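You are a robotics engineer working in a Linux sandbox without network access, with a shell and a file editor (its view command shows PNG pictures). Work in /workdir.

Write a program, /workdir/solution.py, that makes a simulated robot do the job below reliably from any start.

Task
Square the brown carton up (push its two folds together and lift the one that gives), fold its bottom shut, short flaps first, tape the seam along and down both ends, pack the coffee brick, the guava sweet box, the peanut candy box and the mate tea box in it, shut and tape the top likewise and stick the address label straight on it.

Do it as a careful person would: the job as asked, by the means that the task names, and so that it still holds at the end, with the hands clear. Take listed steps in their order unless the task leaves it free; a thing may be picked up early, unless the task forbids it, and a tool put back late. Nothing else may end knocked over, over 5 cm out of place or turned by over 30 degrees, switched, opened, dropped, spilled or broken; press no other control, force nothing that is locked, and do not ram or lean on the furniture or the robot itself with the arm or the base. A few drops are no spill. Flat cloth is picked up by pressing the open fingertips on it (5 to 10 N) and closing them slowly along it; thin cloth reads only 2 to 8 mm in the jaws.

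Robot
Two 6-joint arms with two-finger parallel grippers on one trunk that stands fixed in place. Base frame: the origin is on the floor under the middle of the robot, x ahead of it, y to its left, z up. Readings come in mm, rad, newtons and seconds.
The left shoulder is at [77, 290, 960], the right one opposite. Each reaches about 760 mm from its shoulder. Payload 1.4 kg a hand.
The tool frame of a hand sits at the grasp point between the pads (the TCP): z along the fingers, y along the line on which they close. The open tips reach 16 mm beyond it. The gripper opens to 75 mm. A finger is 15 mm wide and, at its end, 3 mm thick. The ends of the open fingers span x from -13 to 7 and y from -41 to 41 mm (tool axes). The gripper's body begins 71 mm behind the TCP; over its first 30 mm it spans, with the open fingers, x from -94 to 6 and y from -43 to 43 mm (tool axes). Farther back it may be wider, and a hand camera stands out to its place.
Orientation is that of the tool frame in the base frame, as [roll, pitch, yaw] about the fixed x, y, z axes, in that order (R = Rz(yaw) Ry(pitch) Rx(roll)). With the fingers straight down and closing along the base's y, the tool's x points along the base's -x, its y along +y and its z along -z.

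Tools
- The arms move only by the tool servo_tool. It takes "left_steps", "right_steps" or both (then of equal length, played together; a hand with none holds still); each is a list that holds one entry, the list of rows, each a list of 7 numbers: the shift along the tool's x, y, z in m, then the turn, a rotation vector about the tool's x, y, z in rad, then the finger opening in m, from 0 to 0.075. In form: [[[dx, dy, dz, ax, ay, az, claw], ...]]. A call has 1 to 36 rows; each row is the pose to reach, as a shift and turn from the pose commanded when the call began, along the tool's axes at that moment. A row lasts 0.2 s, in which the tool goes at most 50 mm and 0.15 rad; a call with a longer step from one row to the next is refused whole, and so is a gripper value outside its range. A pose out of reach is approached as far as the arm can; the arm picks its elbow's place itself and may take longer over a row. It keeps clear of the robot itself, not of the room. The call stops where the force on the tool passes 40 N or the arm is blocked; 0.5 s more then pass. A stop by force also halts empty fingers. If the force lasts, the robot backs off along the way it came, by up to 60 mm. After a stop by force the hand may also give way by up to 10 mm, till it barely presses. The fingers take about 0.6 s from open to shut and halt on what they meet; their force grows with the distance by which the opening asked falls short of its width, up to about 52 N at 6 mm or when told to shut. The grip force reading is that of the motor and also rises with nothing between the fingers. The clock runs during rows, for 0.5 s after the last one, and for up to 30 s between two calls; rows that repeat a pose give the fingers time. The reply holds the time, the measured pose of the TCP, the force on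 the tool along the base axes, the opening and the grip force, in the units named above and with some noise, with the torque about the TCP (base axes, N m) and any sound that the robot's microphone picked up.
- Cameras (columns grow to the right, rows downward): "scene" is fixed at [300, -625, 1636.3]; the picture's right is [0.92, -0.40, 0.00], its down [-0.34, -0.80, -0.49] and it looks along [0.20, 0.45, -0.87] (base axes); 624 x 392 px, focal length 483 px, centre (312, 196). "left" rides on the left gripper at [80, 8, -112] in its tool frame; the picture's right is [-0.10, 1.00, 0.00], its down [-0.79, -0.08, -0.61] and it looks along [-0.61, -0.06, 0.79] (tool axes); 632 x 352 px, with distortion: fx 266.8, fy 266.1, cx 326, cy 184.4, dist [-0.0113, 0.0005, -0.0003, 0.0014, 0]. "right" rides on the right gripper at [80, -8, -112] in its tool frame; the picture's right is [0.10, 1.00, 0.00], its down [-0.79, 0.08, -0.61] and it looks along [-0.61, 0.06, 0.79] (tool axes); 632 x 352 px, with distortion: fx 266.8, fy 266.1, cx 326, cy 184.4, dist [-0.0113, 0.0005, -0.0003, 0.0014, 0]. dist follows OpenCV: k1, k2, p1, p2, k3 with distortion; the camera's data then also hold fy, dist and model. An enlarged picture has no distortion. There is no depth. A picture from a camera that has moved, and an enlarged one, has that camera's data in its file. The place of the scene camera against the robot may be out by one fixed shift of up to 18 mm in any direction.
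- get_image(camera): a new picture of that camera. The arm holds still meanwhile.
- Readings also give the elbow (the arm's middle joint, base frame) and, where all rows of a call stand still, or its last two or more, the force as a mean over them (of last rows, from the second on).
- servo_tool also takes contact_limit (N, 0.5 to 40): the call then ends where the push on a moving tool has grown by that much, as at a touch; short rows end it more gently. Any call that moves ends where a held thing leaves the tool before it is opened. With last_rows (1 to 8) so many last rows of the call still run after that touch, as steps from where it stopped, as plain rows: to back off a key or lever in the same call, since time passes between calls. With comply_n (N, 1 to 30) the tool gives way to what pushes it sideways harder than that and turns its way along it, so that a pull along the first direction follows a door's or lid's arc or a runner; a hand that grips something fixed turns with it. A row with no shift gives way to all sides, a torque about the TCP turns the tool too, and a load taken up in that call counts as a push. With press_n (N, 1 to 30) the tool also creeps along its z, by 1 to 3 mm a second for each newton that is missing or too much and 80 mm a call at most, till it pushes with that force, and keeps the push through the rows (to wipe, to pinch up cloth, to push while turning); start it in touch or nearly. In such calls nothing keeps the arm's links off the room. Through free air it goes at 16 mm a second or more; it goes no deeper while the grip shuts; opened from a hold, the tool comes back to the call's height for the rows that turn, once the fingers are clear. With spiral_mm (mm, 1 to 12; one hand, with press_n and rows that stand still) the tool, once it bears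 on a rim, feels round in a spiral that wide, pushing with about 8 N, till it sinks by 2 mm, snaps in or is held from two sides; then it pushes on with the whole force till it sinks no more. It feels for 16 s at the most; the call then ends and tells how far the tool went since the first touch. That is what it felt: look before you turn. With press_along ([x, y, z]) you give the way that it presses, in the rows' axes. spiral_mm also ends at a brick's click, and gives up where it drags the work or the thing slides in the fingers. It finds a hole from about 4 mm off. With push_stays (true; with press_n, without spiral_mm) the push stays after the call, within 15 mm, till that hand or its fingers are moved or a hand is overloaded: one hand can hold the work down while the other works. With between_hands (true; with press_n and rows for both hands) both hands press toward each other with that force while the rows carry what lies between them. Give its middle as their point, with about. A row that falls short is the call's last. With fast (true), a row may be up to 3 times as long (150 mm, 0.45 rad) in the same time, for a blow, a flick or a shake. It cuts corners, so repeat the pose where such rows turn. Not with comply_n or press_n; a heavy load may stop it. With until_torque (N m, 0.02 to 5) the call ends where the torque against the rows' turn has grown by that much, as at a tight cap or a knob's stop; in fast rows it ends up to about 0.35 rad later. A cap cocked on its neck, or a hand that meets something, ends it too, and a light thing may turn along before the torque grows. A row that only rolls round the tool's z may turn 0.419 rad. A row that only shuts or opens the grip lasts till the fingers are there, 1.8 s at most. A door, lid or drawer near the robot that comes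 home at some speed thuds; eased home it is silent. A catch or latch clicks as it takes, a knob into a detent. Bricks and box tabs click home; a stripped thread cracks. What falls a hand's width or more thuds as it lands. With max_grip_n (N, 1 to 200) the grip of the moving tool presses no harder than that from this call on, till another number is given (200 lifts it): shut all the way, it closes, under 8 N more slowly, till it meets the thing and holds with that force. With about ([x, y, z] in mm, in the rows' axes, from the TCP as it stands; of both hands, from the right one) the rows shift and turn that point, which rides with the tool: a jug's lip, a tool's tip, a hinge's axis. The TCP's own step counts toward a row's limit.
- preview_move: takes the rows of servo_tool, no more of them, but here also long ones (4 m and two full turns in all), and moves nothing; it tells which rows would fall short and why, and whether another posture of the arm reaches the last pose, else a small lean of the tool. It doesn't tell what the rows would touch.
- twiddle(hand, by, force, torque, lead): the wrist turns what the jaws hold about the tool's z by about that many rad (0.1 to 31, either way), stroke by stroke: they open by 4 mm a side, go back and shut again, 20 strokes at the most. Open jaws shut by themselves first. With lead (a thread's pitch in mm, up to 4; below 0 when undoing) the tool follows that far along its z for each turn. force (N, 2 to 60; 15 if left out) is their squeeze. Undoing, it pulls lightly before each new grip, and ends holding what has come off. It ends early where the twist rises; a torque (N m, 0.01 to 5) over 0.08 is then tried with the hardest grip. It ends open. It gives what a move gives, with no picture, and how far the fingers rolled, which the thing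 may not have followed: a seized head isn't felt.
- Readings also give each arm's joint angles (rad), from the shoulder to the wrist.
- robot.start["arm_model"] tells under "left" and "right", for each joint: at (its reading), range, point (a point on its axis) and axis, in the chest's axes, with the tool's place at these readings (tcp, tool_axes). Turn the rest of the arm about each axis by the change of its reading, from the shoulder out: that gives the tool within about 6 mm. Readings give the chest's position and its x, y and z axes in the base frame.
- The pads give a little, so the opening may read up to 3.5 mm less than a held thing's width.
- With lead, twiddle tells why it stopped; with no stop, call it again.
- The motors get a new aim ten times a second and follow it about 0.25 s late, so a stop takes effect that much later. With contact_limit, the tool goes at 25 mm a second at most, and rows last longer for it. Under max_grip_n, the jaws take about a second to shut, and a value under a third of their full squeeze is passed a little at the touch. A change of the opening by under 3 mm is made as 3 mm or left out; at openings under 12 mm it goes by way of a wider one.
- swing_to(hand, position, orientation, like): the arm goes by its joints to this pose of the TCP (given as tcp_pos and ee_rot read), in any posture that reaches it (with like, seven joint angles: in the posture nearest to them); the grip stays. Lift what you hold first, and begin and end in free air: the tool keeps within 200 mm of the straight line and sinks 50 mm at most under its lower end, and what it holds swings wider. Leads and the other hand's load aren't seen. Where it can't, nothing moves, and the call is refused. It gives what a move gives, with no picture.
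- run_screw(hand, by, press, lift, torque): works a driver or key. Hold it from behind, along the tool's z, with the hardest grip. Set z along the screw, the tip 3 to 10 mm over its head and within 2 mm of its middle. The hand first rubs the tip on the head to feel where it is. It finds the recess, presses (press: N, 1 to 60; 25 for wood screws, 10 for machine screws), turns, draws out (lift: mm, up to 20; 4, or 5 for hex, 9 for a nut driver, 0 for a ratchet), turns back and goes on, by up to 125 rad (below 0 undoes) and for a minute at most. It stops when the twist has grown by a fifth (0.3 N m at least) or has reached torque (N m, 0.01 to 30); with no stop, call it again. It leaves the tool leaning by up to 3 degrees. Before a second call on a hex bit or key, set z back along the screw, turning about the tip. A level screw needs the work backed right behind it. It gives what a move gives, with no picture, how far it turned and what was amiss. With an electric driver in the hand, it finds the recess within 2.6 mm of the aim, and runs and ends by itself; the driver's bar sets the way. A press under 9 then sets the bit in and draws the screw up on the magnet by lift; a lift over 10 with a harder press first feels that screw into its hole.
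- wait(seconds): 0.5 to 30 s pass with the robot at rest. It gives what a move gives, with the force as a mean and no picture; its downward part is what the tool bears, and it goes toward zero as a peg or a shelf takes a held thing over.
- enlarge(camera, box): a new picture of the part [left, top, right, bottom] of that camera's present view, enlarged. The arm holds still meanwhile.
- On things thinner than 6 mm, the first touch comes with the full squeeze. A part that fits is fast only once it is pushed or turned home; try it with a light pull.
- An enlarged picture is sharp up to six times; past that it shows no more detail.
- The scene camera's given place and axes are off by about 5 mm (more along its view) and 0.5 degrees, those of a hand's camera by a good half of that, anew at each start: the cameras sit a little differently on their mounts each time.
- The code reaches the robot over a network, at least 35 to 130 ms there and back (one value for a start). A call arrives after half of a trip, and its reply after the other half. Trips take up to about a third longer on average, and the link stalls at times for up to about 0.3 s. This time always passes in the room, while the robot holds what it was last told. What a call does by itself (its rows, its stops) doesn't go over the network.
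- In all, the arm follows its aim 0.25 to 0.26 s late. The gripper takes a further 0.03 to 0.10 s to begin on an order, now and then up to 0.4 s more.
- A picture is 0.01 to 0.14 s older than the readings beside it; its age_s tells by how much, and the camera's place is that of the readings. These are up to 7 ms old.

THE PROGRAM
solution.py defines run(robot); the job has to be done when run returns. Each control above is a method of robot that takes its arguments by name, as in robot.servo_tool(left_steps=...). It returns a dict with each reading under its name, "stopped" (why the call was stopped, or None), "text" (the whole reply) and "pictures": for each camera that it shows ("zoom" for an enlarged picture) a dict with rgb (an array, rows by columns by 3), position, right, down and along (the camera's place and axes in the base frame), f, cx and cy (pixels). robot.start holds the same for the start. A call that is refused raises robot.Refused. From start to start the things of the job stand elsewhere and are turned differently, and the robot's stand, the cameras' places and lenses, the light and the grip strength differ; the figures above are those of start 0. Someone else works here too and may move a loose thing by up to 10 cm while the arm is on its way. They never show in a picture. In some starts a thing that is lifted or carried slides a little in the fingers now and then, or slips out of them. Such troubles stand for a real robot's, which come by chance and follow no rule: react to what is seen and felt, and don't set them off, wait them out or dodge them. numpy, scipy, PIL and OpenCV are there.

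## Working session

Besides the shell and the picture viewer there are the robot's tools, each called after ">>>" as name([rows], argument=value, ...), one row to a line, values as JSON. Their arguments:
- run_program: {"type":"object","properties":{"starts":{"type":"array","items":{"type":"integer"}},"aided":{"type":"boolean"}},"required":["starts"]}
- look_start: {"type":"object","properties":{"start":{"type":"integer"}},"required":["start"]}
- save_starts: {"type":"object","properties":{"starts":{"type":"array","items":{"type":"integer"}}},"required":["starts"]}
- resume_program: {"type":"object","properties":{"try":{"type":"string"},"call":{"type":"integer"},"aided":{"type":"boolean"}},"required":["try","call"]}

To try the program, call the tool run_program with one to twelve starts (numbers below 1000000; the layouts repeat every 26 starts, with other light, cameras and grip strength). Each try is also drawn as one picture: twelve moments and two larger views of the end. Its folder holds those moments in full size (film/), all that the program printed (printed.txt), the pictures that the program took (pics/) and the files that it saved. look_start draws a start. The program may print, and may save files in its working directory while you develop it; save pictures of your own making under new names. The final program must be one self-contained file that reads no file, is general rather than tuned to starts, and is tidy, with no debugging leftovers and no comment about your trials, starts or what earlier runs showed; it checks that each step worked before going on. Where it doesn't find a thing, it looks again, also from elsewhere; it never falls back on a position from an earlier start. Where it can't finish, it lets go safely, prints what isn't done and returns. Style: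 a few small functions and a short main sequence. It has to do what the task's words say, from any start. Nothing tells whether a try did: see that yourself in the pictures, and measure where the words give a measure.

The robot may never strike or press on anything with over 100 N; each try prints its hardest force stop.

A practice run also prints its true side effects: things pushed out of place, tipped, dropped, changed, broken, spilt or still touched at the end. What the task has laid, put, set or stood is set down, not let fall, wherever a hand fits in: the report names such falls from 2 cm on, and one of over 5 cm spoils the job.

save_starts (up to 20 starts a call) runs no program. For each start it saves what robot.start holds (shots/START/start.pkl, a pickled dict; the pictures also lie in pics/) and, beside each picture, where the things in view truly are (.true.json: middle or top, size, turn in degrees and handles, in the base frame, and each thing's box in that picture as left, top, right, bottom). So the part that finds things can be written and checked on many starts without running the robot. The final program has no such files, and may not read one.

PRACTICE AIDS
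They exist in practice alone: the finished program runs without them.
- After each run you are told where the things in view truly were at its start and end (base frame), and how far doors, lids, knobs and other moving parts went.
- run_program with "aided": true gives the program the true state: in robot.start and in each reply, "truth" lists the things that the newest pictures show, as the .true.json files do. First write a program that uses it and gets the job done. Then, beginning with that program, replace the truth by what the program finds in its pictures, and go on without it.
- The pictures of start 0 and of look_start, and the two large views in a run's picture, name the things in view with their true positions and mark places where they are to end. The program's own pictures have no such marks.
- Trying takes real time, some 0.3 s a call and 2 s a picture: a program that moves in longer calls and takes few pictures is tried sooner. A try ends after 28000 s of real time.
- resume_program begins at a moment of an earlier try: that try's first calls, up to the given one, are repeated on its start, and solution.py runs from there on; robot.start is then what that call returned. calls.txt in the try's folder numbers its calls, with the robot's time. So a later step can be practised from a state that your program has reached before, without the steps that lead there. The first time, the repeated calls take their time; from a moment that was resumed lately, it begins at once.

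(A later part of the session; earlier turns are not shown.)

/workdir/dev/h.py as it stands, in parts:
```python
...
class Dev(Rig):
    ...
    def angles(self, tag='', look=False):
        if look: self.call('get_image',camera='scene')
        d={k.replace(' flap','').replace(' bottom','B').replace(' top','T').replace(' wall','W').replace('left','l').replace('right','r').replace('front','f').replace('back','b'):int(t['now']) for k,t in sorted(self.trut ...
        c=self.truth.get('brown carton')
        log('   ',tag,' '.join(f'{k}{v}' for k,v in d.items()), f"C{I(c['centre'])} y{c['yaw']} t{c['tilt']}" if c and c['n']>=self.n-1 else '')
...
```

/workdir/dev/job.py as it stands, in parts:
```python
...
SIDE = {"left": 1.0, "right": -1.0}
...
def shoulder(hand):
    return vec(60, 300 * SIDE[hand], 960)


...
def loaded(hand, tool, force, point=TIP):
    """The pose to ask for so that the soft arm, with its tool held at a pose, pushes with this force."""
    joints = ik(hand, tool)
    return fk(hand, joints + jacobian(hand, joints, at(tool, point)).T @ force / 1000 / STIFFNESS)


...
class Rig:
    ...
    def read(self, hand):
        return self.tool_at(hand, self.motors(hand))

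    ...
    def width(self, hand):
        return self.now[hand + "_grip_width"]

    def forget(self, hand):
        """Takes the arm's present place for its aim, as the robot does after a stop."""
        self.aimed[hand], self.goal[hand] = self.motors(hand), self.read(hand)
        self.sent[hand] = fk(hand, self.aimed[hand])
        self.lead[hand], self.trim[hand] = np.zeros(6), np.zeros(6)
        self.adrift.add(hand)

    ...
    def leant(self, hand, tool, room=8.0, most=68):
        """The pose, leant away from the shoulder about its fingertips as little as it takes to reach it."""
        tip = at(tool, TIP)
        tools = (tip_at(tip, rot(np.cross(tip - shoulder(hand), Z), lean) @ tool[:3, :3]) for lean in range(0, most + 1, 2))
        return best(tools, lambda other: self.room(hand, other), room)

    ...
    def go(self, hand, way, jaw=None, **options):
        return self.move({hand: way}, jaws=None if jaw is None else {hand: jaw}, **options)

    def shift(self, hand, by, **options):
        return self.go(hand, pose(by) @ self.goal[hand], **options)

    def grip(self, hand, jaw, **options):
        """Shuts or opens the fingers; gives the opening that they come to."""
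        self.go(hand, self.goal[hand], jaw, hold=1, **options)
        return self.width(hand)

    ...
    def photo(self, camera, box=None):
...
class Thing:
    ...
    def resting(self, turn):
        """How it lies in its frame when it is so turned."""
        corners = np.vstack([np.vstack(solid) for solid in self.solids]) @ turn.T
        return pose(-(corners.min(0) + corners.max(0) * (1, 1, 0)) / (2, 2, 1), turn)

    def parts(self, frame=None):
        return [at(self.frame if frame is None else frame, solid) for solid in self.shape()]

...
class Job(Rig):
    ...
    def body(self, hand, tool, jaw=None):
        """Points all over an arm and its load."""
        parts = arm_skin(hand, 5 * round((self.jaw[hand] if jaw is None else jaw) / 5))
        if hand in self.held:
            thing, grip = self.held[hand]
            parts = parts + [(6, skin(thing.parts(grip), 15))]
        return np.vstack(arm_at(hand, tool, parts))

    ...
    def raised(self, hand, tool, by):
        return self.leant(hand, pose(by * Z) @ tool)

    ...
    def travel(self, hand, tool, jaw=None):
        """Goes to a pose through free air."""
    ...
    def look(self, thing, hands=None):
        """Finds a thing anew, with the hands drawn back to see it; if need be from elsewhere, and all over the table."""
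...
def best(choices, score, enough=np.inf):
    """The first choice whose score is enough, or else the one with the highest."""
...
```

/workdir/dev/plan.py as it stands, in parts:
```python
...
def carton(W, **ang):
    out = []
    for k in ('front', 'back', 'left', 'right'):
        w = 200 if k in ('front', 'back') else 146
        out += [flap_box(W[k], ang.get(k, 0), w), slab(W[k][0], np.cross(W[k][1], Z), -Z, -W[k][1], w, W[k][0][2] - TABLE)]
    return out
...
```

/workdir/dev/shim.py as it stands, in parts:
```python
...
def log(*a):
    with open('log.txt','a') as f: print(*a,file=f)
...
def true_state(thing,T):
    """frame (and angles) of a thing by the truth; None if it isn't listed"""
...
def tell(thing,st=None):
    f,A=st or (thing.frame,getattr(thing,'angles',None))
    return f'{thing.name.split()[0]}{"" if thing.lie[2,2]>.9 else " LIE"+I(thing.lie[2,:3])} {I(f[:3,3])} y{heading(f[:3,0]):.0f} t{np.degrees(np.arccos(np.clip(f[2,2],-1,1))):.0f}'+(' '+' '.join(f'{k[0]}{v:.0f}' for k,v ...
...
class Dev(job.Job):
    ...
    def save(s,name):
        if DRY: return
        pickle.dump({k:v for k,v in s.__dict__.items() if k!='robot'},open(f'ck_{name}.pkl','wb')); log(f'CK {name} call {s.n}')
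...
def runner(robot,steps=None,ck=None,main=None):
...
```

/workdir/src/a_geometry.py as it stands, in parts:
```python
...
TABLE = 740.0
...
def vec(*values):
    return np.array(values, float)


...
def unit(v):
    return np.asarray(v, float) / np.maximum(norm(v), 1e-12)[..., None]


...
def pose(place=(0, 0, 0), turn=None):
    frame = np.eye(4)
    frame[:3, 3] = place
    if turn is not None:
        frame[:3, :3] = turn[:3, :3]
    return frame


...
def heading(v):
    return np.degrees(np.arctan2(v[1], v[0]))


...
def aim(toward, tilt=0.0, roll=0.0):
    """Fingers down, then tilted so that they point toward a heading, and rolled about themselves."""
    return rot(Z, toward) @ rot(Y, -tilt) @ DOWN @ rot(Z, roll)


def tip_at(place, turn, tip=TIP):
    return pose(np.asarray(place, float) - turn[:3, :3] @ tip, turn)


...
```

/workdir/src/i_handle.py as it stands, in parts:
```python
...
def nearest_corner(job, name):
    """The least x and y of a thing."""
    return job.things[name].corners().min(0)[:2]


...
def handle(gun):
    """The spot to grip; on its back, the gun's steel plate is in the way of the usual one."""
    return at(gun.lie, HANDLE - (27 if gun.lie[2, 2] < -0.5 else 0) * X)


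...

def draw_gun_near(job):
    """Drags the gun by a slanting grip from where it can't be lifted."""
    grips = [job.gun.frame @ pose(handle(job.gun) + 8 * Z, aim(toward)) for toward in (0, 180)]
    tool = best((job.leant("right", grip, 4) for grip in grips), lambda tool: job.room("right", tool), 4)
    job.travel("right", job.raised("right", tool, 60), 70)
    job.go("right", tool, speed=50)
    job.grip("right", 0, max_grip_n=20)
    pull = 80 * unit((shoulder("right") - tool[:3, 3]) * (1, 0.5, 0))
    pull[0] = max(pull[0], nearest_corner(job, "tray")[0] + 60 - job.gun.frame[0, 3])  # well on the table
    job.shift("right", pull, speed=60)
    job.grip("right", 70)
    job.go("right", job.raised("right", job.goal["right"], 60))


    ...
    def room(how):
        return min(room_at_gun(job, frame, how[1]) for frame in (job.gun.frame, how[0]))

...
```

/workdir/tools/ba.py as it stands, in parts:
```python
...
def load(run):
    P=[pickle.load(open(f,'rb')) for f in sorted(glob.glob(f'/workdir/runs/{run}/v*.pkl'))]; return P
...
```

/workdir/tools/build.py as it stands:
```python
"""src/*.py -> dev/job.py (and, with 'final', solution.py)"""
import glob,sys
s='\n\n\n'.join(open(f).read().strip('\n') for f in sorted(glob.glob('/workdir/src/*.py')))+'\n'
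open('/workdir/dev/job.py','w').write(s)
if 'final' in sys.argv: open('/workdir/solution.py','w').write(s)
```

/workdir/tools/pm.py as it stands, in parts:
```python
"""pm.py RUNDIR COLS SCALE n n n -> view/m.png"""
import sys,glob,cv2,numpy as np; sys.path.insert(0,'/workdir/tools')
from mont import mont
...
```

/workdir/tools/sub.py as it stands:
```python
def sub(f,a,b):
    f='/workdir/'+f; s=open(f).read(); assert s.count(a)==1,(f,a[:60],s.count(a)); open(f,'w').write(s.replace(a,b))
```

```bash
cd /workdir && cat > /tmp/w.py <<'EOF'
import json,numpy as np
from PIL import Image
def pt(n,u,v,z):
    c=json.load(open(f'runs/129_start176/pics/{n}.json')); W,H=Image.open(f'runs/129_start176/pics/{n}.png').size
    k=W/391; u*=k; v*=k
    d=np.array(c['along'])+np.array(c['right'])*(u-c['cx'])/c['f']+np.array(c['down'])*(v-c['cy'])/c['f']; p=np.array(c['position'])
    return (p+d*(z-p[2])/d[2]).round()
print('after slip: roller',pt('323_zoom',1368-1173,647-492,795),'handle end',pt('323_zoom',1410-1173,565-492,785),'roll',pt('323_zoom',1361-1173,607-492,792))
print('later: roller',pt('488_zoom',1383-1173,1145-984,795),'handle end',pt('488_zoom',1399-1173,1056-984,785),'roll',pt('488_zoom',1366-1173,1102-984,792))
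print('table corner',pt('323_zoom',1513-1173,689-492,740),pt('323_zoom',1420-1173,598-492,740),pt('323_zoom',1400-1173,736-492,740))
EOF
python3 /tmp/w.py; sed -n 140,230p dev/shim.py; grep -n "def gun_at_hand" -A22 src/*.py
```

```text
after slip: roller [ 659. -700.  795.] handle end [ 866. -544.  785.] roll [ 707. -608.  792.]
later: roller [ 691. -744.  795.] handle end [ 871. -551.  785.] roll [ 729. -637.  792.]
table corner [ 873. -853.  740.] [ 863. -594.  740.] [ 627. -855.  740.]
    def where(s,k=2): return '>'.join(f.name+(f':{f.lineno}' if i==k-1 else '') for i,f in enumerate([f for f in traceback.extract_stack() if f.filename.endswith('job.py') and f.name not in ('play','move','go','shift','grip','swing','settle','persist','call','glance','look','travel','<lambda>','run','act','roll','hover','gun_at')][-k:]))
    def near(s,ways,jaws):
        n=len(next(iter(ways.values()))); W={h:ways.get(h,[s.goal[h]]*n) for h in SIDE}; J={h:jaws.get(h,s.jaw[h]) for h in SIDE}; out=[]
        rows=sorted(set([*range(n-1,-1,-2)])); B={h:[s.body(h,W[h][i],J[h]) for i in (rows if h in ways else [0])] for h in SIDE}
        if len(ways)==2: d=min(gap(a,cKDTree(b)) for a,b in zip(*B.values()))
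        else: d=gap(np.vstack(B[next(iter(ways))]),cKDTree(B[other(next(iter(ways)))][0]))
        if d<8: out.append(f'hands {d:.0f}')
        loads=[t for t,_ in s.held.values()]; moving='travel' in [f.name for f in traceback.extract_stack()]
        for h in ways:
            P=np.vstack(B[h])
            if moving and P[:,2].min()<TABLE+5: out.append(f'{h} table {P[:,2].min()-TABLE:.0f}')
            for k,c in [(t.name,skin(t.parts(),7)) for t in s.things.values() if t not in loads and t.frame is not None and (moving or t is not s.carton)]+[('stand',STAND),('card',s.clutter)]:
                if len(c) and (d:=gap(P,cKDTree(c)))<5.5 and not (not moving and k in (*GOODS,'tape gun','label','tray') and re.search('take|put_|stick|dab',s.where(3))): out.append(f'{h} {k} {d:.0f}')
        if out: log('!! near',s.where(),'(travel)'*moving,*out)
    def save(s,name):
        if DRY: return
        pickle.dump({k:v for k,v in s.__dict__.items() if k!='robot'},open(f'ck_{name}.pkl','wb')); log(f'CK {name} call {s.n}')
    def st(s,tag='',hands=SIDE):
        t=f'[{s.n}] {tag}'
        for h in hands:
            r=s.read(h); c=s.goal[h]; t+=f' |{h[0]} {I(at(r,TIP))} e{I(at(r,TIP)-at(c,TIP))} F{I(s.force(h))} w{s.width(h):.0f}'
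        log(t)
def aided_ready(g):
    """survey and calibration (cached by start), things by the truth"""
    key='/workdir/cal/K'+hashlib.md5(str([g.robot.start[h+'_tcp_pos'] for h in SIDE]).encode()+g.robot.start['pictures']['scene']['rgb'][:4].tobytes()*0).hexdigest()[:8]+'.pkl'
    if DRY:
        for h in SIDE: g.swing(h,parked(h))
        g.overview=View(g.robot.start['pictures']['scene'],'scene')
    elif OPT['cache'] and os.path.exists(key):
        for h in SIDE: g.anchor(h); g.swing(h,parked(h))
        d=pickle.load(open(key,'rb')); g.truth=d.pop('truth'); g.__dict__.update(d)
        for h in SIDE: g.goal[h]=g.tool_at(h,g.aimed[h])
    else:
        V=survey(g); calibrate(g,V); g.overview=V[0]
        pickle.dump({k:getattr(g,k) for k in('zero','base','mount','overview','truth','clutter')},open(key,'wb'))
        pickle.dump(dict(views=[pack_view(v) for v in V],truth=g.truth,clutter=g.clutter),open('survey.pkl','wb'))
    for t in g.things.values():
        st=true_state(t,g.truth); t.frame=st[0]
    g.gun_home=g.gun.frame
    if not len(g.clutter): g.clutter=skin([block((0,60),(-260,200),(740,1000))],25)+vec(g.label.frame[0,3]+180,-200,0)
def runner(robot,steps=None,ck=None,main=None):
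    g=Dev(robot,ck); t=time.time()
    try:
        for i in steps if steps is not None else ():
            if DRY: log('>>',i)
            (aided_ready if i==0 and OPT['truth'] else STEPS[i][1])(g); g.save(str(i))
        if main: main(g)
    except Exception: log(traceback.format_exc()[-700:])
    log('real %.0f s, sim %.0f s, %d calls'%(time.time()-t,g.now['time_s'],g.n))
def auto_ck(robot,pattern):
    import glob
    def off(f): n=pickle.load(open(f,'rb'))['now']; return sum(norm(vec(*n[h+'_tcp_pos'])-robot.start[h+'_tcp_pos']) for h in SIDE)+abs(n['time_s']-robot.start['time_s'])
    return min(glob.glob('/workdir/runs/'+pattern),key=off)
Dev.last_missed=np.eye(4)
src/j_square.py:54:def gun_at_hand(job):
src/j_square.py-55-    """The gun lies ready for taping, with room round the carton."""
src/j_square.py-56-    gun_aside(job, [skin([drum(*job.carton.frame[:2, 3], 245, (TABLE, TABLE + 20))])], [AHEAD, REVERSED])
src/j_square.py-57-
src/j_square.py-58-
src/j_square.py-59-def drag(job, place, headings):
src/j_square.py-60-    """Draws the flat carton toward a place with open fingertips. It turns best about a corner of its lowest wall."""
src/j_square.py-61-    carton, obstacles = job.carton, job.obstacles(*SIDE, job.carton)
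src/j_square.py-62-    seen, high = carton.frame, 2 * (carton.frame[2, 3] - TABLE)
src/j_square.py-63-    start = ground(carton) @ pose((75, 0, 6), rot(X, 90))
src/j_square.py-64-    end = blend(start, place, min(1, 60 / max(apart(start, place)[1], 1)))
src/j_square.py-65-    end[:3, :3] = rot(Z, np.clip(np.degrees(rotvec(end @ inv(start))[2]), -3, 3)) @ end[:3, :3]  # the wrist falls short
src/j_square.py-66-    grips = [tip_at((x, 5, z), rot(X, -90) @ aim(toward)) for x, z in ((25, 48), (25, -48), (-60, 48)) for toward in headings]
src/j_square.py-67-    hand, grip = best(list(product(("right", "left"), grips)),
src/j_square.py-68-                      lambda how: job.ease(how[0], [start @ how[1], end @ how[1]], obstacles, 75, 14), 14)
src/j_square.py-69-    job.travel(hand, job.raised(hand, start @ grip, high + 30), 75)
src/j_square.py-70-    if not job.glance(carton, [hand]) or apart(seen, carton.frame)[0] > 15:
src/j_square.py-71-        raise Missed("the carton is no longer where it was", carton)
src/j_square.py-72-    job.go(hand, [pose(8 * Z) @ start @ grip, loaded(hand, start @ grip, -8 * Z)], speed=50)
src/j_square.py-73-    grip = inv(start) @ job.read(hand)
src/j_square.py-74-    force = 4 * unit(at(end @ grip, TIP) - at(start @ grip, TIP)) - 7 * Z
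src/j_square.py-75-    job.go(hand, [loaded(hand, blend(start, end, share) @ grip, force) for share in np.linspace(0, 1, 5)], speed=70, spin=25)
src/j_square.py-76-    lag = (at(end @ grip, TIP) - at(job.read(hand), TIP)) * (1, 1, 0)
```

```bash
cd /workdir && cat src/d_rig.py; sed -n 1,75p src/a_geometry.py | grep -n "^def\|^[A-Z]"; grep -n "def aim" -A8 src/*.py; grep -n "def tip_at" -A6 src/*.py; grep -n "def loaded" -A10 src/*.py
```

```text
# ---------------------------------------------------------------- moving

class Rig:
    """Moves the arms and takes pictures. Its poses are true ones: the joints' errors are taken out."""

    def __init__(self, robot):
        self.robot, self.now, self.heard = robot, robot.start, []
        self.zero, self.lead, self.trim = ({hand: np.zeros(6) for hand in SIDE} for _ in range(3))
        self.base = {hand: np.zeros(3) for hand in SIDE}
        self.mount = {camera: np.eye(4) for camera in (*SIDE, "scene")}
        self.table_tone = {camera: np.zeros(3) for camera in self.mount}
        self.jaw = {hand: self.width(hand) for hand in SIDE}
        self.weight = {hand: (0, TIP) for hand in SIDE}  # of what the hand carries, and where in its frame
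        self.sent, self.aimed, self.goal, self.adrift = {}, {}, {}, set()
        for hand in SIDE:
            self.forget(hand)
        self.bracket = {hand: inv(self.sent[hand]) @ View(robot.start["pictures"][hand], hand).frame for hand in SIDE}

    def call(self, name, **args):
        reply = getattr(self.robot, name)(**args)
        if "time_s" in reply:
            self.now = reply
            self.heard += reply.get("heard", "").replace(",", " ").split()
        return reply

    def motors(self, hand):
        turn = Rotation.from_euler("xyz", self.now[hand + "_ee_rot"]).as_matrix()
        return ik(hand, pose(self.now[hand + "_tcp_pos"], turn))

    def tool_at(self, hand, motors):
        return pose(self.base[hand]) @ fk(hand, motors + self.zero[hand] + sag(hand, motors))

    def motors_for(self, hand, tool):
        motors = ik(hand, pose(-self.base[hand]) @ tool) - self.zero[hand]
        return motors - sag(hand, motors)

    def read(self, hand):
        return self.tool_at(hand, self.motors(hand))

    def force(self, hand):
        return np.array(self.now.get(hand + "_mean force", self.now[hand + "_wrist_force"]), float)

    def width(self, hand):
        return self.now[hand + "_grip_width"]

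    def forget(self, hand):
        """Takes the arm's present place for its aim, as the robot does after a stop."""
        self.aimed[hand], self.goal[hand] = self.motors(hand), self.read(hand)
        self.sent[hand] = fk(hand, self.aimed[hand])
        self.lead[hand], self.trim[hand] = np.zeros(6), np.zeros(6)
        self.adrift.add(hand)

    def anchor(self, hand):
        """Sends the last pose as an absolute one, so that the rows, which are relative, start from a known one."""
        tool = self.sent[hand]
        with suppress(self.robot.Refused):
            if self.call("swing_to", hand=hand, position=list(tool[:3, 3]), like=list(self.now[hand + "_joint angles"]),
                         orientation=list(Rotation.from_matrix(tool[:3, :3]).as_euler("xyz")))["stopped"]:
                self.forget(hand)
            else:
                self.adrift.discard(hand)

    def room(self, hand, tool):
        """How many degrees the joint nearest to its end has left at this pose; 2 mm of reach count as a degree."""
        joints = self.motors_for(hand, tool)
        bend = joints[2] - STRAIGHT
        spare = (UPPER + FORE) * (1 - np.cos(bend / 2)) if bend > 0.01 else -apart(self.tool_at(hand, joints), tool)[0]
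        return min(np.degrees(np.delete(np.minimum(joints - LOWEST, HIGHEST - joints), 2)).min(),
                   np.degrees(HIGHEST[2] - joints[2]), spare / 2 - 0.5)

    def leant(self, hand, tool, room=8.0, most=68):
        """The pose, leant away from the shoulder about its fingertips as little as it takes to reach it."""
        tip = at(tool, TIP)
        tools = (tip_at(tip, rot(np.cross(tip - shoulder(hand), Z), lean) @ tool[:3, :3]) for lean in range(0, most + 1, 2))
        return best(tools, lambda other: self.room(hand, other), room)

    def drive(self, hand, tool):
        """The pose to send for a true one; each joint is led by its friction in the way that it goes."""
        weight, middle = self.weight[hand]
        joints = np.clip(self.motors_for(hand, loaded(hand, tool, weight * Z, middle)) + self.trim[hand], LOWEST, HIGHEST)
        self.lead[hand] = np.clip(self.lead[hand] + 3 * (joints - self.aimed[hand]), -FRICTION, FRICTION)
        self.aimed[hand] = joints
        return fk(hand, np.clip(joints + self.lead[hand], LOWEST, HIGHEST))

    def play(self, ways, jaws=None, hold=0, **options):
        """Sends a row for each pose in the hands' ways. Tells whether all of them were done."""
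        for hand in self.adrift & set(ways):
            self.anchor(hand)
        jaws = {hand: float(np.clip((jaws or {}).get(hand, self.jaw[hand]), 0, 75)) for hand in ways}
        rows = [{hand: self.sent[hand] for hand in ways}]
        for tools in zip(*ways.values()):
            last, row = rows[-1], {hand: self.drive(hand, tool) for hand, tool in zip(ways, tools)}
            count = int(max(max(apart(last[hand], row[hand]) / vec(48, 8.3)) for hand in ways)) + 1
            rows += [{hand: blend(last[hand], row[hand], (i + 1) / count) for hand in ways} for i in range(count)]
        rows += rows[-1:] * hold
        self.jaw.update(jaws)
        for first in range(1, len(rows), 36):
            part, steps = rows[first:first + 36], {}
            for hand in ways:
                shifts = [inv(self.sent[hand]) @ row[hand] for row in part]
                steps[hand + "_steps"] = [[[*(t[:3, 3] / 1000), *rotvec(t), jaws[hand] / 1000] for t in shifts]]
            reply = self.call("servo_tool", **steps, **options)
            self.sent.update(part[-1])
            if reply["stopped"] or "out of reach" in reply["text"]:
                for hand in SIDE:
                    self.forget(hand)
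                return False
        self.goal.update({hand: way[-1] for hand, way in ways.items()})
        return True

    def move(self, ways, speed=150.0, spin=40.0, **options):
        """Straight moves through each hand's waypoints, both hands in step."""
        ways = {hand: [self.goal[hand], *np.reshape(way, (-1, 4, 4))] for hand, way in ways.items()}
        rows = {hand: [] for hand in ways}
        for k in range(1, min(len(way) for way in ways.values())):
            seconds = max(max(apart(way[k - 1], way[k]) / vec(speed, spin)) for way in ways.values())
            count = int(seconds / 0.2 + 0.9) or 1
            for hand, way in ways.items():
                rows[hand] += [blend(way[k - 1], way[k], (i + 1) / count) for i in range(count)]
        return self.play(rows, **options)

    def go(self, hand, way, jaw=None, **options):
        return self.move({hand: way}, jaws=None if jaw is None else {hand: jaw}, **options)

    def shift(self, hand, by, **options):
        return self.go(hand, pose(by) @ self.goal[hand], **options)

    def grip(self, hand, jaw, **options):
        """Shuts or opens the fingers; gives the opening that they come to."""
        self.go(hand, self.goal[hand], jaw, hold=1, **options)
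        return self.width(hand)

    def joint_way(self, hand, start, end, per_row=1):
        """The poses that follow a start on the straight way of the joints."""
        ends = self.motors_for(hand, start), self.motors_for(hand, end)
        way = [fk(hand, motors) for motors in np.linspace(*ends, 9)]
        count = int(8 * per_row * max(max(apart(a, b) / vec(44, 7.5)) for a, b in zip(way, way[1:]))) + 2
        return [self.tool_at(hand, motors) for motors in np.linspace(*ends, count)[1:-1]] + [end]

    def swing(self, hand, tool, jaw=None, **options):
        self.trim[hand] = np.zeros(6)
        return self.play({hand: self.joint_way(hand, self.goal[hand], tool)}, None if jaw is None else {hand: jaw}, **options)

    def settle(self, hand, point=TIP):
        """In free air, takes out what a point of the tool is still off its goal."""
        for _ in range(2):
            if norm(at(self.read(hand), point) - at(self.goal[hand], point)) > 3.5:
                lacking = 0.8 * (self.motors_for(hand, self.goal[hand]) - self.motors(hand))
                self.trim[hand] += lacking
                self.aimed[hand] += 0.7 * lacking
                self.play({hand: [self.goal[hand]]}, hold=1)

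    def photo(self, camera, box=None):
        reply = self.call("enlarge", camera=camera, box=box) if box else self.call("get_image", camera=camera)
        view = View(next(iter(reply["pictures"].values())), camera)
        view.told, view.table_tone = view.frame, self.table_tone[camera]
        if camera in SIDE:
            view.joints = ik(camera, view.told @ inv(self.bracket[camera]))
        view.frame = self.camera_pose(view)
        view.hide([part for hand in SIDE for part in arm_at(hand, self.read(hand), arm_solids(hand, self.width(hand)))])
        return view

    def camera_pose(self, view):
        if view.camera not in SIDE:
            return view.told @ self.mount["scene"]
        return self.tool_at(view.camera, view.joints) @ self.bracket[view.camera] @ self.mount[view.camera]
3:The robot first calibrates its arms and cameras from pictures of the table, and finds each thing by fitting a model of it
22:X, Y, Z = np.eye(3)
23:DOWN = np.diag([-1.0, 1, -1])
24:TIP = np.array([0.0, 0, 16])
25:STAY = np.eye(4)[None]
26:TABLE = 740.0
33:def vec(*values):
37:def norm(v):
41:def unit(v):
45:def spun(vector):
49:def rot(axis, degrees):
53:def rotvec(turn):
57:def pose(place=(0, 0, 0), turn=None):
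65:def flat(x, y, z, yaw):
69:def inv(frame):
73:def at(frame, points):
src/a_geometry.py:100:def aim(toward, tilt=0.0, roll=0.0):
src/a_geometry.py-101-    """Fingers down, then tilted so that they point toward a heading, and rolled about themselves."""
src/a_geometry.py-102-    return rot(Z, toward) @ rot(Y, -tilt) @ DOWN @ rot(Z, roll)
src/a_geometry.py-103-
src/a_geometry.py-104-
src/a_geometry.py-105-def tip_at(place, turn, tip=TIP):
src/a_geometry.py-106-    return pose(np.asarray(place, float) - turn[:3, :3] @ tip, turn)
src/a_geometry.py-107-
src/a_geometry.py-108-
src/a_geometry.py:105:def tip_at(place, turn, tip=TIP):
src/a_geometry.py-106-    return pose(np.asarray(place, float) - turn[:3, :3] @ tip, turn)
src/a_geometry.py-107-
src/a_geometry.py-108-
src/a_geometry.py-109-def prism(outline, zs):
src/a_geometry.py-110-    """A convex solid, as two rings of corners."""
src/a_geometry.py-111-    return np.array([[(x, y, z) for x, y in outline] for z in zs], float)
src/b_arm.py:57:def loaded(hand, tool, force, point=TIP):
src/b_arm.py-58-    """The pose to ask for so that the soft arm, with its tool held at a pose, pushes with this force."""
src/b_arm.py-59-    joints = ik(hand, tool)
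src/b_arm.py-60-    return fk(hand, joints + jacobian(hand, joints, at(tool, point)).T @ force / 1000 / STIFFNESS)
src/b_arm.py-61-
src/b_arm.py-62-
src/b_arm.py-63-def arm_solids(hand, jaw):
src/b_arm.py-64-    """The arm's solids, each with the number of the link that carries it."""
src/b_arm.py-65-    side = 8 * SIDE[hand]
src/b_arm.py-66-    fingers = [np.vstack([block((back, 6), sorted((k * jaw / 2, k * (jaw / 2 + thick))), (z,))
src/b_arm.py-67-                          for z, back, thick in ((-58, -72, 21), (16, -5, 3.5))]) for k in (-1, 1)]
```

```bash
cd /workdir && python3 tools/chk.py 129 182 184 186 190 172 178; cat > solution.py <<'EOF'
import sys; sys.path.insert(0,'/workdir/dev')
from shim import *
OPT.update(truth=False,gun=False)
def run(robot): runner(robot, range(0,1))
EOF
sed -n 22,56p src/j_square.py; sed -n 76,84p src/j_square.py; grep -l "draw_gun_near" runs/*/trace.txt | tr '\n' ' '
```

```text
172 passes 2 [326, 676]
178 passes 2 [321, 603]
182 passes 2 [337, 616]
184 passes 2 [341, 606]
186 passes 2 [314, 701]
190 passes 2 [340, 630]
def ease_at_folds(job, base, obstacles):
    return min(job.ease("left", [at_left_fold(base, *how) for how in ((-115, 25), (-115, 0), (-90, 0))], obstacles, 0),
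               job.ease("right", [at_right_fold(base, *how) for how in ((0, 20), (45, 0), (90, 0))], obstacles, 10))


def place_to_square(job):
    """Where the flat carton lies in reach of both hands, with room for the left one beside the tray and the label."""
    carton, (front, edge), (x, y) = job.carton, nearest_corner(job, "tray"), job.carton.frame[:2, 3]
    obstacles = job.obstacles(*SIDE, carton, job.gun, job.things["tray"])
    left_fold = min(edge - 64, nearest_corner(job, "feeder")[1] - 25, max(y + 175, -120))
    x = max(min(x, 460 if left_fold > -140 else 430, nearest_corner(job, "label")[0] - 80), 390)
    places = [carton.placed(max(x - nearer, front + 50, 382), left_fold - 175, -90, 90) for nearer in range(0, 57, 8)]
    return best(places, lambda place: min(ease_at_folds(job, ground(carton, place) @ flat(0, 0, 0, off), obstacles)
                                          for off in (-5, 4)), 2.5)


def gun_aside(job, busy, grips):
    """Sees to it that the gun lies clear of busy points, where it can be taken by these grips; near its own place."""
    busy, outline = cKDTree(np.vstack([job.clutter, *busy])), skin(job.gun.solids, 15)

    def ease(place):
        room = min(room_at_gun(job, place, grip, 60) for grip in grips)
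        return min(room, gap(at(place, outline), busy) / 2 - 2) if room > 0 else room

    right_gun(job)
    if ease(job.gun.frame) < 5:
        x = job.gun_home[0, 3]
        places = [flat(x + dx, y, TABLE, yaw) for dx, y, yaw in product(range(-80, 21, 20), range(-510, -720, -15), range(-15, 61, 15))]
        places.sort(key=lambda place: abs(heading(place[:3, 0]) - 45) * 5 + apart(place, job.gun_home)[0])
        move_gun(job, best(places, ease, 12))


def gun_at_hand(job):
    """The gun lies ready for taping, with room round the carton."""
    gun_aside(job, [skin([drum(*job.carton.frame[:2, 3], 245, (TABLE, TABLE + 20))])], [AHEAD, REVERSED])
    lag = (at(end @ grip, TIP) - at(job.read(hand), TIP)) * (1, 1, 0)
    job.go(hand, pose(lag) @ job.goal[hand], speed=40)
    job.go(hand, [job.read(hand), job.raised(hand, job.read(hand), high + 30)], speed=70)
    carton.frame = end @ inv(start) @ seen


def meet_folds(job, base, angle):
    """Brings the fingertips to the folds. A flat carton's hinge is felt from the table. Gives the shifted base."""
    job.travel("left", at_left_fold(base, -115, 25), 0)
runs/088_start48/trace.txt runs/089_start49/trace.txt runs/094_start37/trace.txt runs/096_start37/trace.txt runs/098_start41/trace.txt runs/102_start68/trace.txt runs/102_start70/trace.txt runs/103_start55/trace.txt runs/108_start54/trace.txt runs/116_start12/trace.txt runs/116_start3/trace.txt runs/125_start142/trace.txt 
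```

View /workdir/view/m.png

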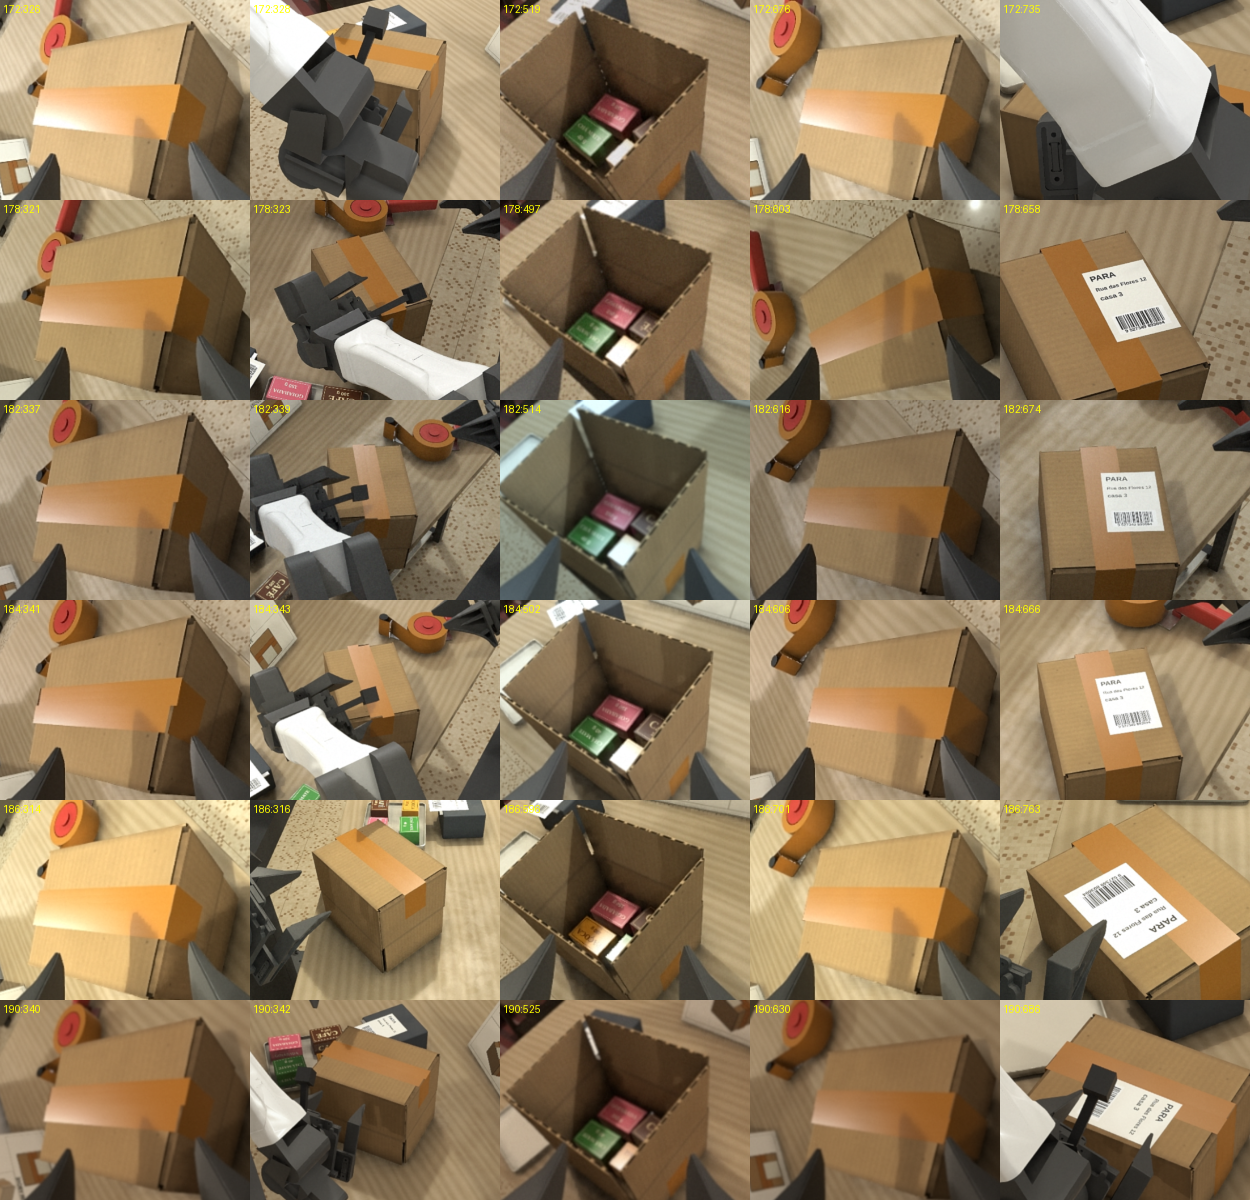

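>>> run_program(starts=[176], aided=true)

```text
start 176: the program ran to its end; ended at 109 s after 67 calls; force stops 0; side effects: none; picture: runs/130_start176/film.png
truly, at the start (base frame, mm): brown carton middle [459.0, -157.0, 742.0], turned -88.0 degrees; coffee brick middle [355.0, 13.0, 764.0], turned 12.0 degrees; brown carton inside top [415.0, -159.0, 818.0], turned -88.0 degrees; guava sweet box middle [454.0, 30.0, 761.0], turned 7.0 degrees; peanut candy box middle [341.0, 98.0, 763.0], turned 9.0 degrees; mate tea box middle [439.0, 115.0, 764.0], turned 13.0 degrees; address label middle [574.0, 86.0, 815.0], turned -79.0 degrees; brown carton left bottom flap middle [374.0, -135.0, 748.0], turned to 0.0 degrees (shut 90.0, open 0.0); brown carton front bottom flap middle [370.0, -160.0, 742.0], turned to 0.0 degrees (shut 90.0, open 0.0); pantry tray middle [397.0, 64.0, 746.0], turned 10.0 degrees; brown carton back bottom flap middle [375.0, -310.0, 751.0], turned to 0.0 degrees (shut 90.0, open 0.0); brown carton left wall middle [458.0, -132.0, 748.0], turned to 2.0 degrees (shut 90.0, open 0.0); brown carton back wall middle [464.0, -307.0, 751.0], turned to 178.0 degrees (shut 90.0, open 0.0); brown carton left top flap middle [543.0, -129.0, 748.0], turned to 0.0 degrees (shut 90.0, open 0.0); brown carton front top flap middle [548.0, -154.0, 742.0], turned to 0.0 degrees (shut 90.0, open 0.0); brown carton back top flap middle [553.0, -304.0, 751.0], turned to 0.0 degrees (shut 90.0, open 0.0)
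truly, at the end (base frame, mm): brown carton middle [459.0, -157.0, 742.0], turned -88.0 degrees; coffee brick middle [355.0, 13.0, 764.0], turned 12.0 degrees; brown carton inside top [415.0, -159.0, 818.0], turned -88.0 degrees; guava sweet box middle [454.0, 30.0, 761.0], turned 7.0 degrees; peanut candy box middle [341.0, 98.0, 763.0], turned 9.0 degrees; mate tea box middle [439.0, 115.0, 764.0], turned 13.0 degrees; address label middle [574.0, 86.0, 815.0], turned -79.0 degrees; brown carton right bottom flap middle [380.0, -335.0, 744.0], turned to -0.0 degrees (shut 90.0, open 0.0); brown carton back bottom flap middle [375.0, -310.0, 751.0], turned to 0.0 degrees (shut 90.0, open 0.0); brown carton right wall middle [465.0, -332.0, 744.0], turned to 2.0 degrees (shut 90.0, open 0.0); red tape gun middle [504.0, -540.0, 769.0], turned 11.0 degrees; brown carton back wall middle [464.0, -307.0, 751.0], turned to 178.0 degrees (shut 90.0, open 0.0); brown carton right top flap middle [550.0, -329.0, 744.0], turned to -0.0 degrees (shut 90.0, open 0.0); brown carton left bottom flap middle [374.0, -135.0, 748.0], turned to 0.0 degrees (shut 90.0, open 0.0); brown carton back top flap middle [553.0, -304.0, 751.0], turned to 0.0 degrees (shut 90.0, open 0.0)
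truly, parts that move: brown carton left bottom flap turns from 90 (shut) to 0 (open) degrees: 0 at the start, 0 to 0 on the way, 0 at the end; brown carton front bottom flap turns from 90 (shut) to 0 (open) degrees: 0 at the start, 0 to 0 on the way, 0 at the end; brown carton back bottom flap turns from 90 (shut) to 0 (open) degrees: 0 at the start, 0 to 0 on the way, 0 at the end; brown carton left wall turns from 90 (shut) to 0 (open) degrees: 2 at the start, 2 to 2 on the way, 2 at the end; brown carton back wall turns from 90 (shut) to 0 (open) degrees: 178 at the start, 178 to 178 on the way, 178 at the end; brown carton left top flap turns from 90 (shut) to 0 (open) degrees: 0 at the start, 0 to 0 on the way, 0 at the end; brown carton front top flap turns from 90 (shut) to 0 (open) degrees: 0 at the start, 0 to 0 on the way, 0 at the end; brown carton back top flap turns from 90 (shut) to 0 (open) degrees: 0 at the start, 0 to 0 on the way, 0 at the end
```

```bash
cd /workdir && for d in 102_start68 102_start70 103_start55 108_start54 116_start12 116_start3 125_start142; do echo "== $d"; grep "draw_gun_near" runs/$d/trace.txt | cut -c1-150 | head -14; done; cat runs/130_start176/log.txt; sed -n 63,85p src/b_arm.py
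```

```text
== 102_start68
297 t695 draw_gun_near:1255 |r (488,-621,820) e(-3,1,1) F(-3,2,0) w70 
298 t697 draw_gun_near:1256 |r (490,-621,762) e(-2,0,3) F(-4,1,2) w70 
299 t702 draw_gun_near:1257 |r (491,-621,760) e(-1,0,1) F(0,0,3) w23 
300 t704 draw_gun_near:1260 |r (427,-600,763) e(10,-7,4) F(4,-1,6) w23 
301 t705 draw_gun_near:1261 |r (422,-596,760) e(5,-3,1) F(1,0,2) w70 
302 t707 draw_gun_near:1262 |r (420,-595,818) e(3,-1,-1) F(1,0,0) w70 
== 102_start70
520 t1332 draw_gun_near:1255 |r (595,-614,818) e(1,-3,3) F(-1,1,0) w72 
521 t1334 draw_gun_near:1256 |r (593,-613,757) e(-1,-2,2) F(-4,2,0) w72 
522 t1340 draw_gun_near:1257 |r (589,-611,752) e(-4,0,-3) F(0,0,0) w0 
523 t1342 draw_gun_near:1260 |r (517,-588,754) e(0,1,-2) F(3,-1,-1) w0 
524 t1344 draw_gun_near:1261 |r (518,-588,754) e(1,1,-2) F(1,-1,-1) w70 
525 t1345 draw_gun_near:1262 |r (521,-590,816) e(4,-1,0) F(1,0,-2) w70 
542 t1410 draw_gun_near:1255 |r (477,-826,818) e(0,-2,3) F(-3,4,0) w72 
543 t1412 draw_gun_near:1256 |r (475,-824,763) e(-2,1,8) F(-4,4,10) w72 
544 t1415 draw_gun_near:1257 |r (477,-822,762) e(-1,3,7) F(-2,2,11) w56 
545 t1417 draw_gun_near:1260 |r (414,-781,765) e(5,1,10) F(3,-3,14) w55 
546 t1418 draw_gun_near:1261 |r (414,-781,765) e(5,1,10) F(1,1,12) w70 
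547 t1420 draw_gun_near:1262 |r (414,-783,818) e(5,-1,2) F(0,1,-2) w70 
554 t1448 draw_gun_near:1255 |r (402,-799,818) e(1,-2,3) F(-3,4,0) w72 
555 t1450 draw_gun_near:1256 |r (399,-796,756) e(-2,0,1) F(-2,4,0) w72 
== 103_start55
674 t1545 draw_gun_near:1256 |r (591,-588,817) e(0,-1,-2) F(-1,0,1) w70 
675 t1547 draw_gun_near:1257 |r (586,-587,758) e(-4,1,-1) F(-4,2,0) w70 
676 t1550 draw_gun_near:1258 |r (591,-588,761) e(1,-1,2) F(0,1,2) w27 
677 t1552 draw_gun_near:1261 |r (520,-568,764) e(7,-2,5) F(4,0,5) w24 
678 t1554 draw_gun_near:1262 |r (517,-568,763) e(4,-1,4) F(0,1,2) w70 
679 t1555 draw_gun_near:1263 |r (517,-567,819) e(4,-1,0) F(0,1,-2) w70 
== 108_start54
499 t1172 draw_gun_near:1265 |r (549,-659,820) e(1,-3,1) F(-3,3,0) w69  
500 t1174 draw_gun_near:1266 |r (546,-655,760) e(-2,0,1) F(-3,3,-1) w69  
501 t1178 draw_gun_near:1267 |r (547,-655,759) e(-1,0,0) F(0,1,1) w31   *tape (528,-606,741) y93 t0
502 t1180 draw_gun_near:1270 |r (482,-633,766) e(9,-6,7) F(4,-2,6) w27   *tape (461,-587,744) y98 t0
503 t1181 draw_gun_near:1271 |r (478,-628,761) e(5,0,2) F(1,0,1) w70   *tape (464,-587,740) y96 t0
504 t1182 draw_gun_near:1272 |r (477,-629,819) e(4,-1,0) F(1,1,-1) w70  
== 116_start12
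103 t201 draw_gun_near:1269 |r (601,-607,821) e(1,-2,2) F(-2,1,1) w70  
104 t203 draw_gun_near:1270 |r (598,-606,760) e(-1,-2,1) F(-3,2,-1) w70  
105 t207 draw_gun_near:1271 |r (598,-606,759) e(-1,-1,0) F(0,0,2) w30   *tape (561,-570,743) y110 t0
106 t209 draw_gun_near:1274 |r (534,-588,767) e(11,-5,8) F(1,0,2) w24   *tape (494,-554,749) y116 t0
107 t211 draw_gun_near:1275 |r (526,-583,763) e(3,0,4) F(-1,0,1) w70   *tape (499,-553,743) y116 t0
108 t212 draw_gun_near:1276 |r (526,-584,819) e(3,-1,0) F(0,0,-2) w70  
278 t594 draw_gun_near:1269 |r (498,-743,842) e(3,-2,2) F(-3,3,0) w70  
279 t596 draw_gun_near:1270 |r (497,-740,780) e(2,1,0) F(-3,4,0) w70  
280 t598 draw_gun_near:1271 |r (498,-739,782) e(3,2,2) F(-1,2,2) w57   *tape LIE(0,-1,0) (482,-708,740) y97 t0
281 t600 draw_gun_near:1274 |r (441,-706,784) e(8,-1,4) F(4,-2,3) w57   *tape LIE(0,-1,0) (427,-673,740) y97 t0
282 t601 draw_gun_near:1275 |r (438,-706,783) e(5,-1,4) F(1,0,0) w70  
283 t602 draw_gun_near:1276 |r (437,-706,840) e(4,-1,1) F(1,0,-1) w70  
== 116_start3
101 t205 draw_gun_near:1269 |r (609,-562,821) e(1,-2,2) F(-4,2,0) w70  
102 t207 draw_gun_near:1270 |r (606,-559,759) e(-2,0,0) F(-4,2,0) w70  
103 t210 draw_gun_near:1271 |r (606,-559,760) e(-2,0,1) F(-1,1,2) w24   *tape (560,-540,742) y128 t0
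104 t212 draw_gun_near:1274 |r (537,-544,763) e(7,-3,4) F(4,-1,3) w23   *tape (496,-527,743) y131 t0
105 t214 draw_gun_near:1275 |r (535,-542,761) e(4,-1,2) F(2,0,1) w71   *carton (511,-206,746) y-92 t90 n0 r0 f0 l0 c2 *tape (500,-525,740) y133 t0
106 t215 draw_gun_near:1276 |r (534,-542,820) e(4,-1,1) F(0,1,-2) w71  
== 125_start142
676 t1480 draw_gun_near:1272 |r (516,-617,820) e(-3,0,1) F(-3,1,0) w70  
677 t1482 draw_gun_near:1273 |r (515,-616,761) e(-3,0,2) F(-4,2,0) w70  
678 t1486 draw_gun_near:1274 |r (517,-618,761) e(-2,-2,2) F(0,-1,2) w26   *tape (533,-566,740) y51 t0
679 t1488 draw_gun_near:1277 |r (457,-598,766) e(14,-8,7) F(3,-2,8) w23   *tape (474,-543,744) y54 t0
680 t1489 draw_gun_near:1278 |r (450,-593,763) e(8,-2,4) F(0,0,2) w70   *tape (477,-545,740) y53 t0
681 t1490 draw_gun_near:1279 |r (447,-589,819) e(4,2,0) F(0,0,-1) w70  
found car44 e(-5,-1,0) tap31 e(-4,0,0) lab55 e(-4,-1,0) fee43 e(-6,0,0) mat45 e(-2,-1,0) pea30 e(-3,-1,0) gua44 e(-3,-1,0) cof24/24/24 e(-2,-1,0) tra42 e(-3,-1,0) 23s
CK 0 call 67
real 177 s, sim 109 s, 67 calls
def arm_solids(hand, jaw):
    """The arm's solids, each with the number of the link that carries it."""
    side = 8 * SIDE[hand]
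    fingers = [np.vstack([block((back, 6), sorted((k * jaw / 2, k * (jaw / 2 + thick))), (z,))
                          for z, back, thick in ((-58, -72, 21), (16, -5, 3.5))]) for k in (-1, 1)]
    tool = fingers + [block((-94, 6), (-44, 44), (-101, -66)), drum(-44, 0, 36, (-200, -101)),
                      block((6, 92), (side - 14, side + 14), (-128, -102))]
    return [(6, solid) for solid in tool] + [
        (3, block((-38, 38), (-38, 38), (-74, 35))), (3, at(pose((0, 0, -74), rot(Y, 90)), drum(0, 0, 30, (30, 90)))),
        (2, block((-40, 250), (-34, 34), (21, 89))), (1, block((-55, 55), (-55, 55), (0, 300)))]


@lru_cache(maxsize=None)
def arm_skin(hand, jaw):
    return [(link, skin([solid], 10 if link > 2 else 20)) for link, solid in arm_solids(hand, jaw)]


def arm_at(hand, tool, parts):
    frames = links(hand, ik(hand, tool))
    return [at(frames[link], part) for link, part in parts]
```

```bash
cd /workdir && cat > /tmp/e.py <<'EOF'
import sys; sys.path.insert(0,'/workdir/tools')
from sub import sub
sub('src/i_handle.py','''def draw_gun_near(job):
    """Drags the gun by a slanting grip from where it can't be lifted."""
    grips = [job.gun.frame @ pose(handle(job.gun) + 8 * Z, aim(toward)) for toward in (0, 180)]
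    tool = best((job.leant("right", grip, 4) for grip in grips), lambda tool: job.room("right", tool), 4)
    job.travel("right", job.raised("right", tool, 60), 70)
    job.go("right", tool, speed=50)
    job.grip("right", 0, max_grip_n=20)
    pull = 80 * unit((shoulder("right") - tool[:3, 3]) * (1, 0.5, 0))
    pull[0] = max(pull[0], nearest_corner(job, "tray")[0] + 60 - job.gun.frame[0, 3])  # well on the table
    job.shift("right", pull, speed=60)
''','''def way_nearer(job, place):
    """A shift of the gun from a place toward the arm, which leaves it well on the table."""
    pull = 80 * unit((shoulder("right") - place) * (1, 0.5, 0))
    pull[0] = max(pull[0], nearest_corner(job, "tray")[0] + 60 - job.gun.frame[0, 3])
    return pull


def paw_gun(job):
    """Draws the gun from beyond the reach of a grip, with the fingertips pressed on its roll."""
    rim, obstacles = np.vstack(job.gun.parts()[0]), job.obstacles("right", job.gun)
    top = vec(*rim.mean(0)[:2], rim[:, 2].max())
    out = unit((top - shoulder("right")) * (1, 1, 0))
    tools = (tip_at(top - back * out, aim(heading(out) + turn, tilt, roll))
             for back, tilt, turn, roll in product((10, 25, 40), range(30, 81, 10), (0, 15, 30), (90, -90)))
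    tool = best(tools, lambda tool: job.ease("right", [tool], obstacles, 0, 5), 5)
    pull = way_nearer(job, top)
    job.travel("right", job.raised("right", tool, 40), 0)
    job.go("right", [pose(8 * Z) @ tool, loaded("right", tool, -PAW * Z)], speed=40)
    job.go("right", [loaded("right", pose(share * pull) @ tool, 8 * unit(pull) - PAW * Z) for share in (0.5, 1)], speed=50)
    job.go("right", [job.read("right"), job.raised("right", job.read("right"), 60)])


PAW = 12


def draw_gun_near(job):
    """Drags the gun by a slanting grip from where it can't be lifted."""
    def ease(tool):
        return min(job.room("right", tool), job.body("right", tool, 0)[:, 2].min() - TABLE)

    grips = [job.gun.frame @ pose(handle(job.gun) + 8 * Z, aim(toward)) for toward in (0, 180)]
    tool = best((job.leant("right", grip, 4, 40) for grip in grips), ease, 4)
    if ease(tool) < 0:
        return paw_gun(job)
    job.travel("right", job.raised("right", tool, 60), 70)
    job.go("right", tool, speed=50)
    job.grip("right", 0, max_grip_n=20)
    job.shift("right", way_nearer(job, tool[:3, 3]), speed=60)
''')
EOF
python3 /tmp/e.py; python3 tools/build.py; cat > solution.py <<'EOF'
import sys; sys.path.insert(0,'/workdir/dev')
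from shim import *
OPT.update(truth=False,gun=False)
def main(g):
    for h in SIDE: g.forget(h); g.jaw[h]=g.width(h)
    g.photo('scene'); g.photo('right')
    st=true_state(g.carton,g.truth); g.carton.frame=st[0]; g.carton.angles.update(st[1]); g.carton.seen=copy(g.carton)
    gun=g.gun; gun.lie=gun.resting(gun.falls[1][0]); gun.frame=true_state(gun,g.truth)[0]; gun.seen=copy(gun)
    log(tell(gun),g.truth['red tape gun'])
    draw_gun_near(g); g.look(gun); g.save('a')
    draw_gun_near(g); g.look(gun); g.save('b')
def run(robot): runner(robot, ck='/workdir/runs/130_start176/ck_0.pkl', main=main)
EOF
```

```text
(no output)
```

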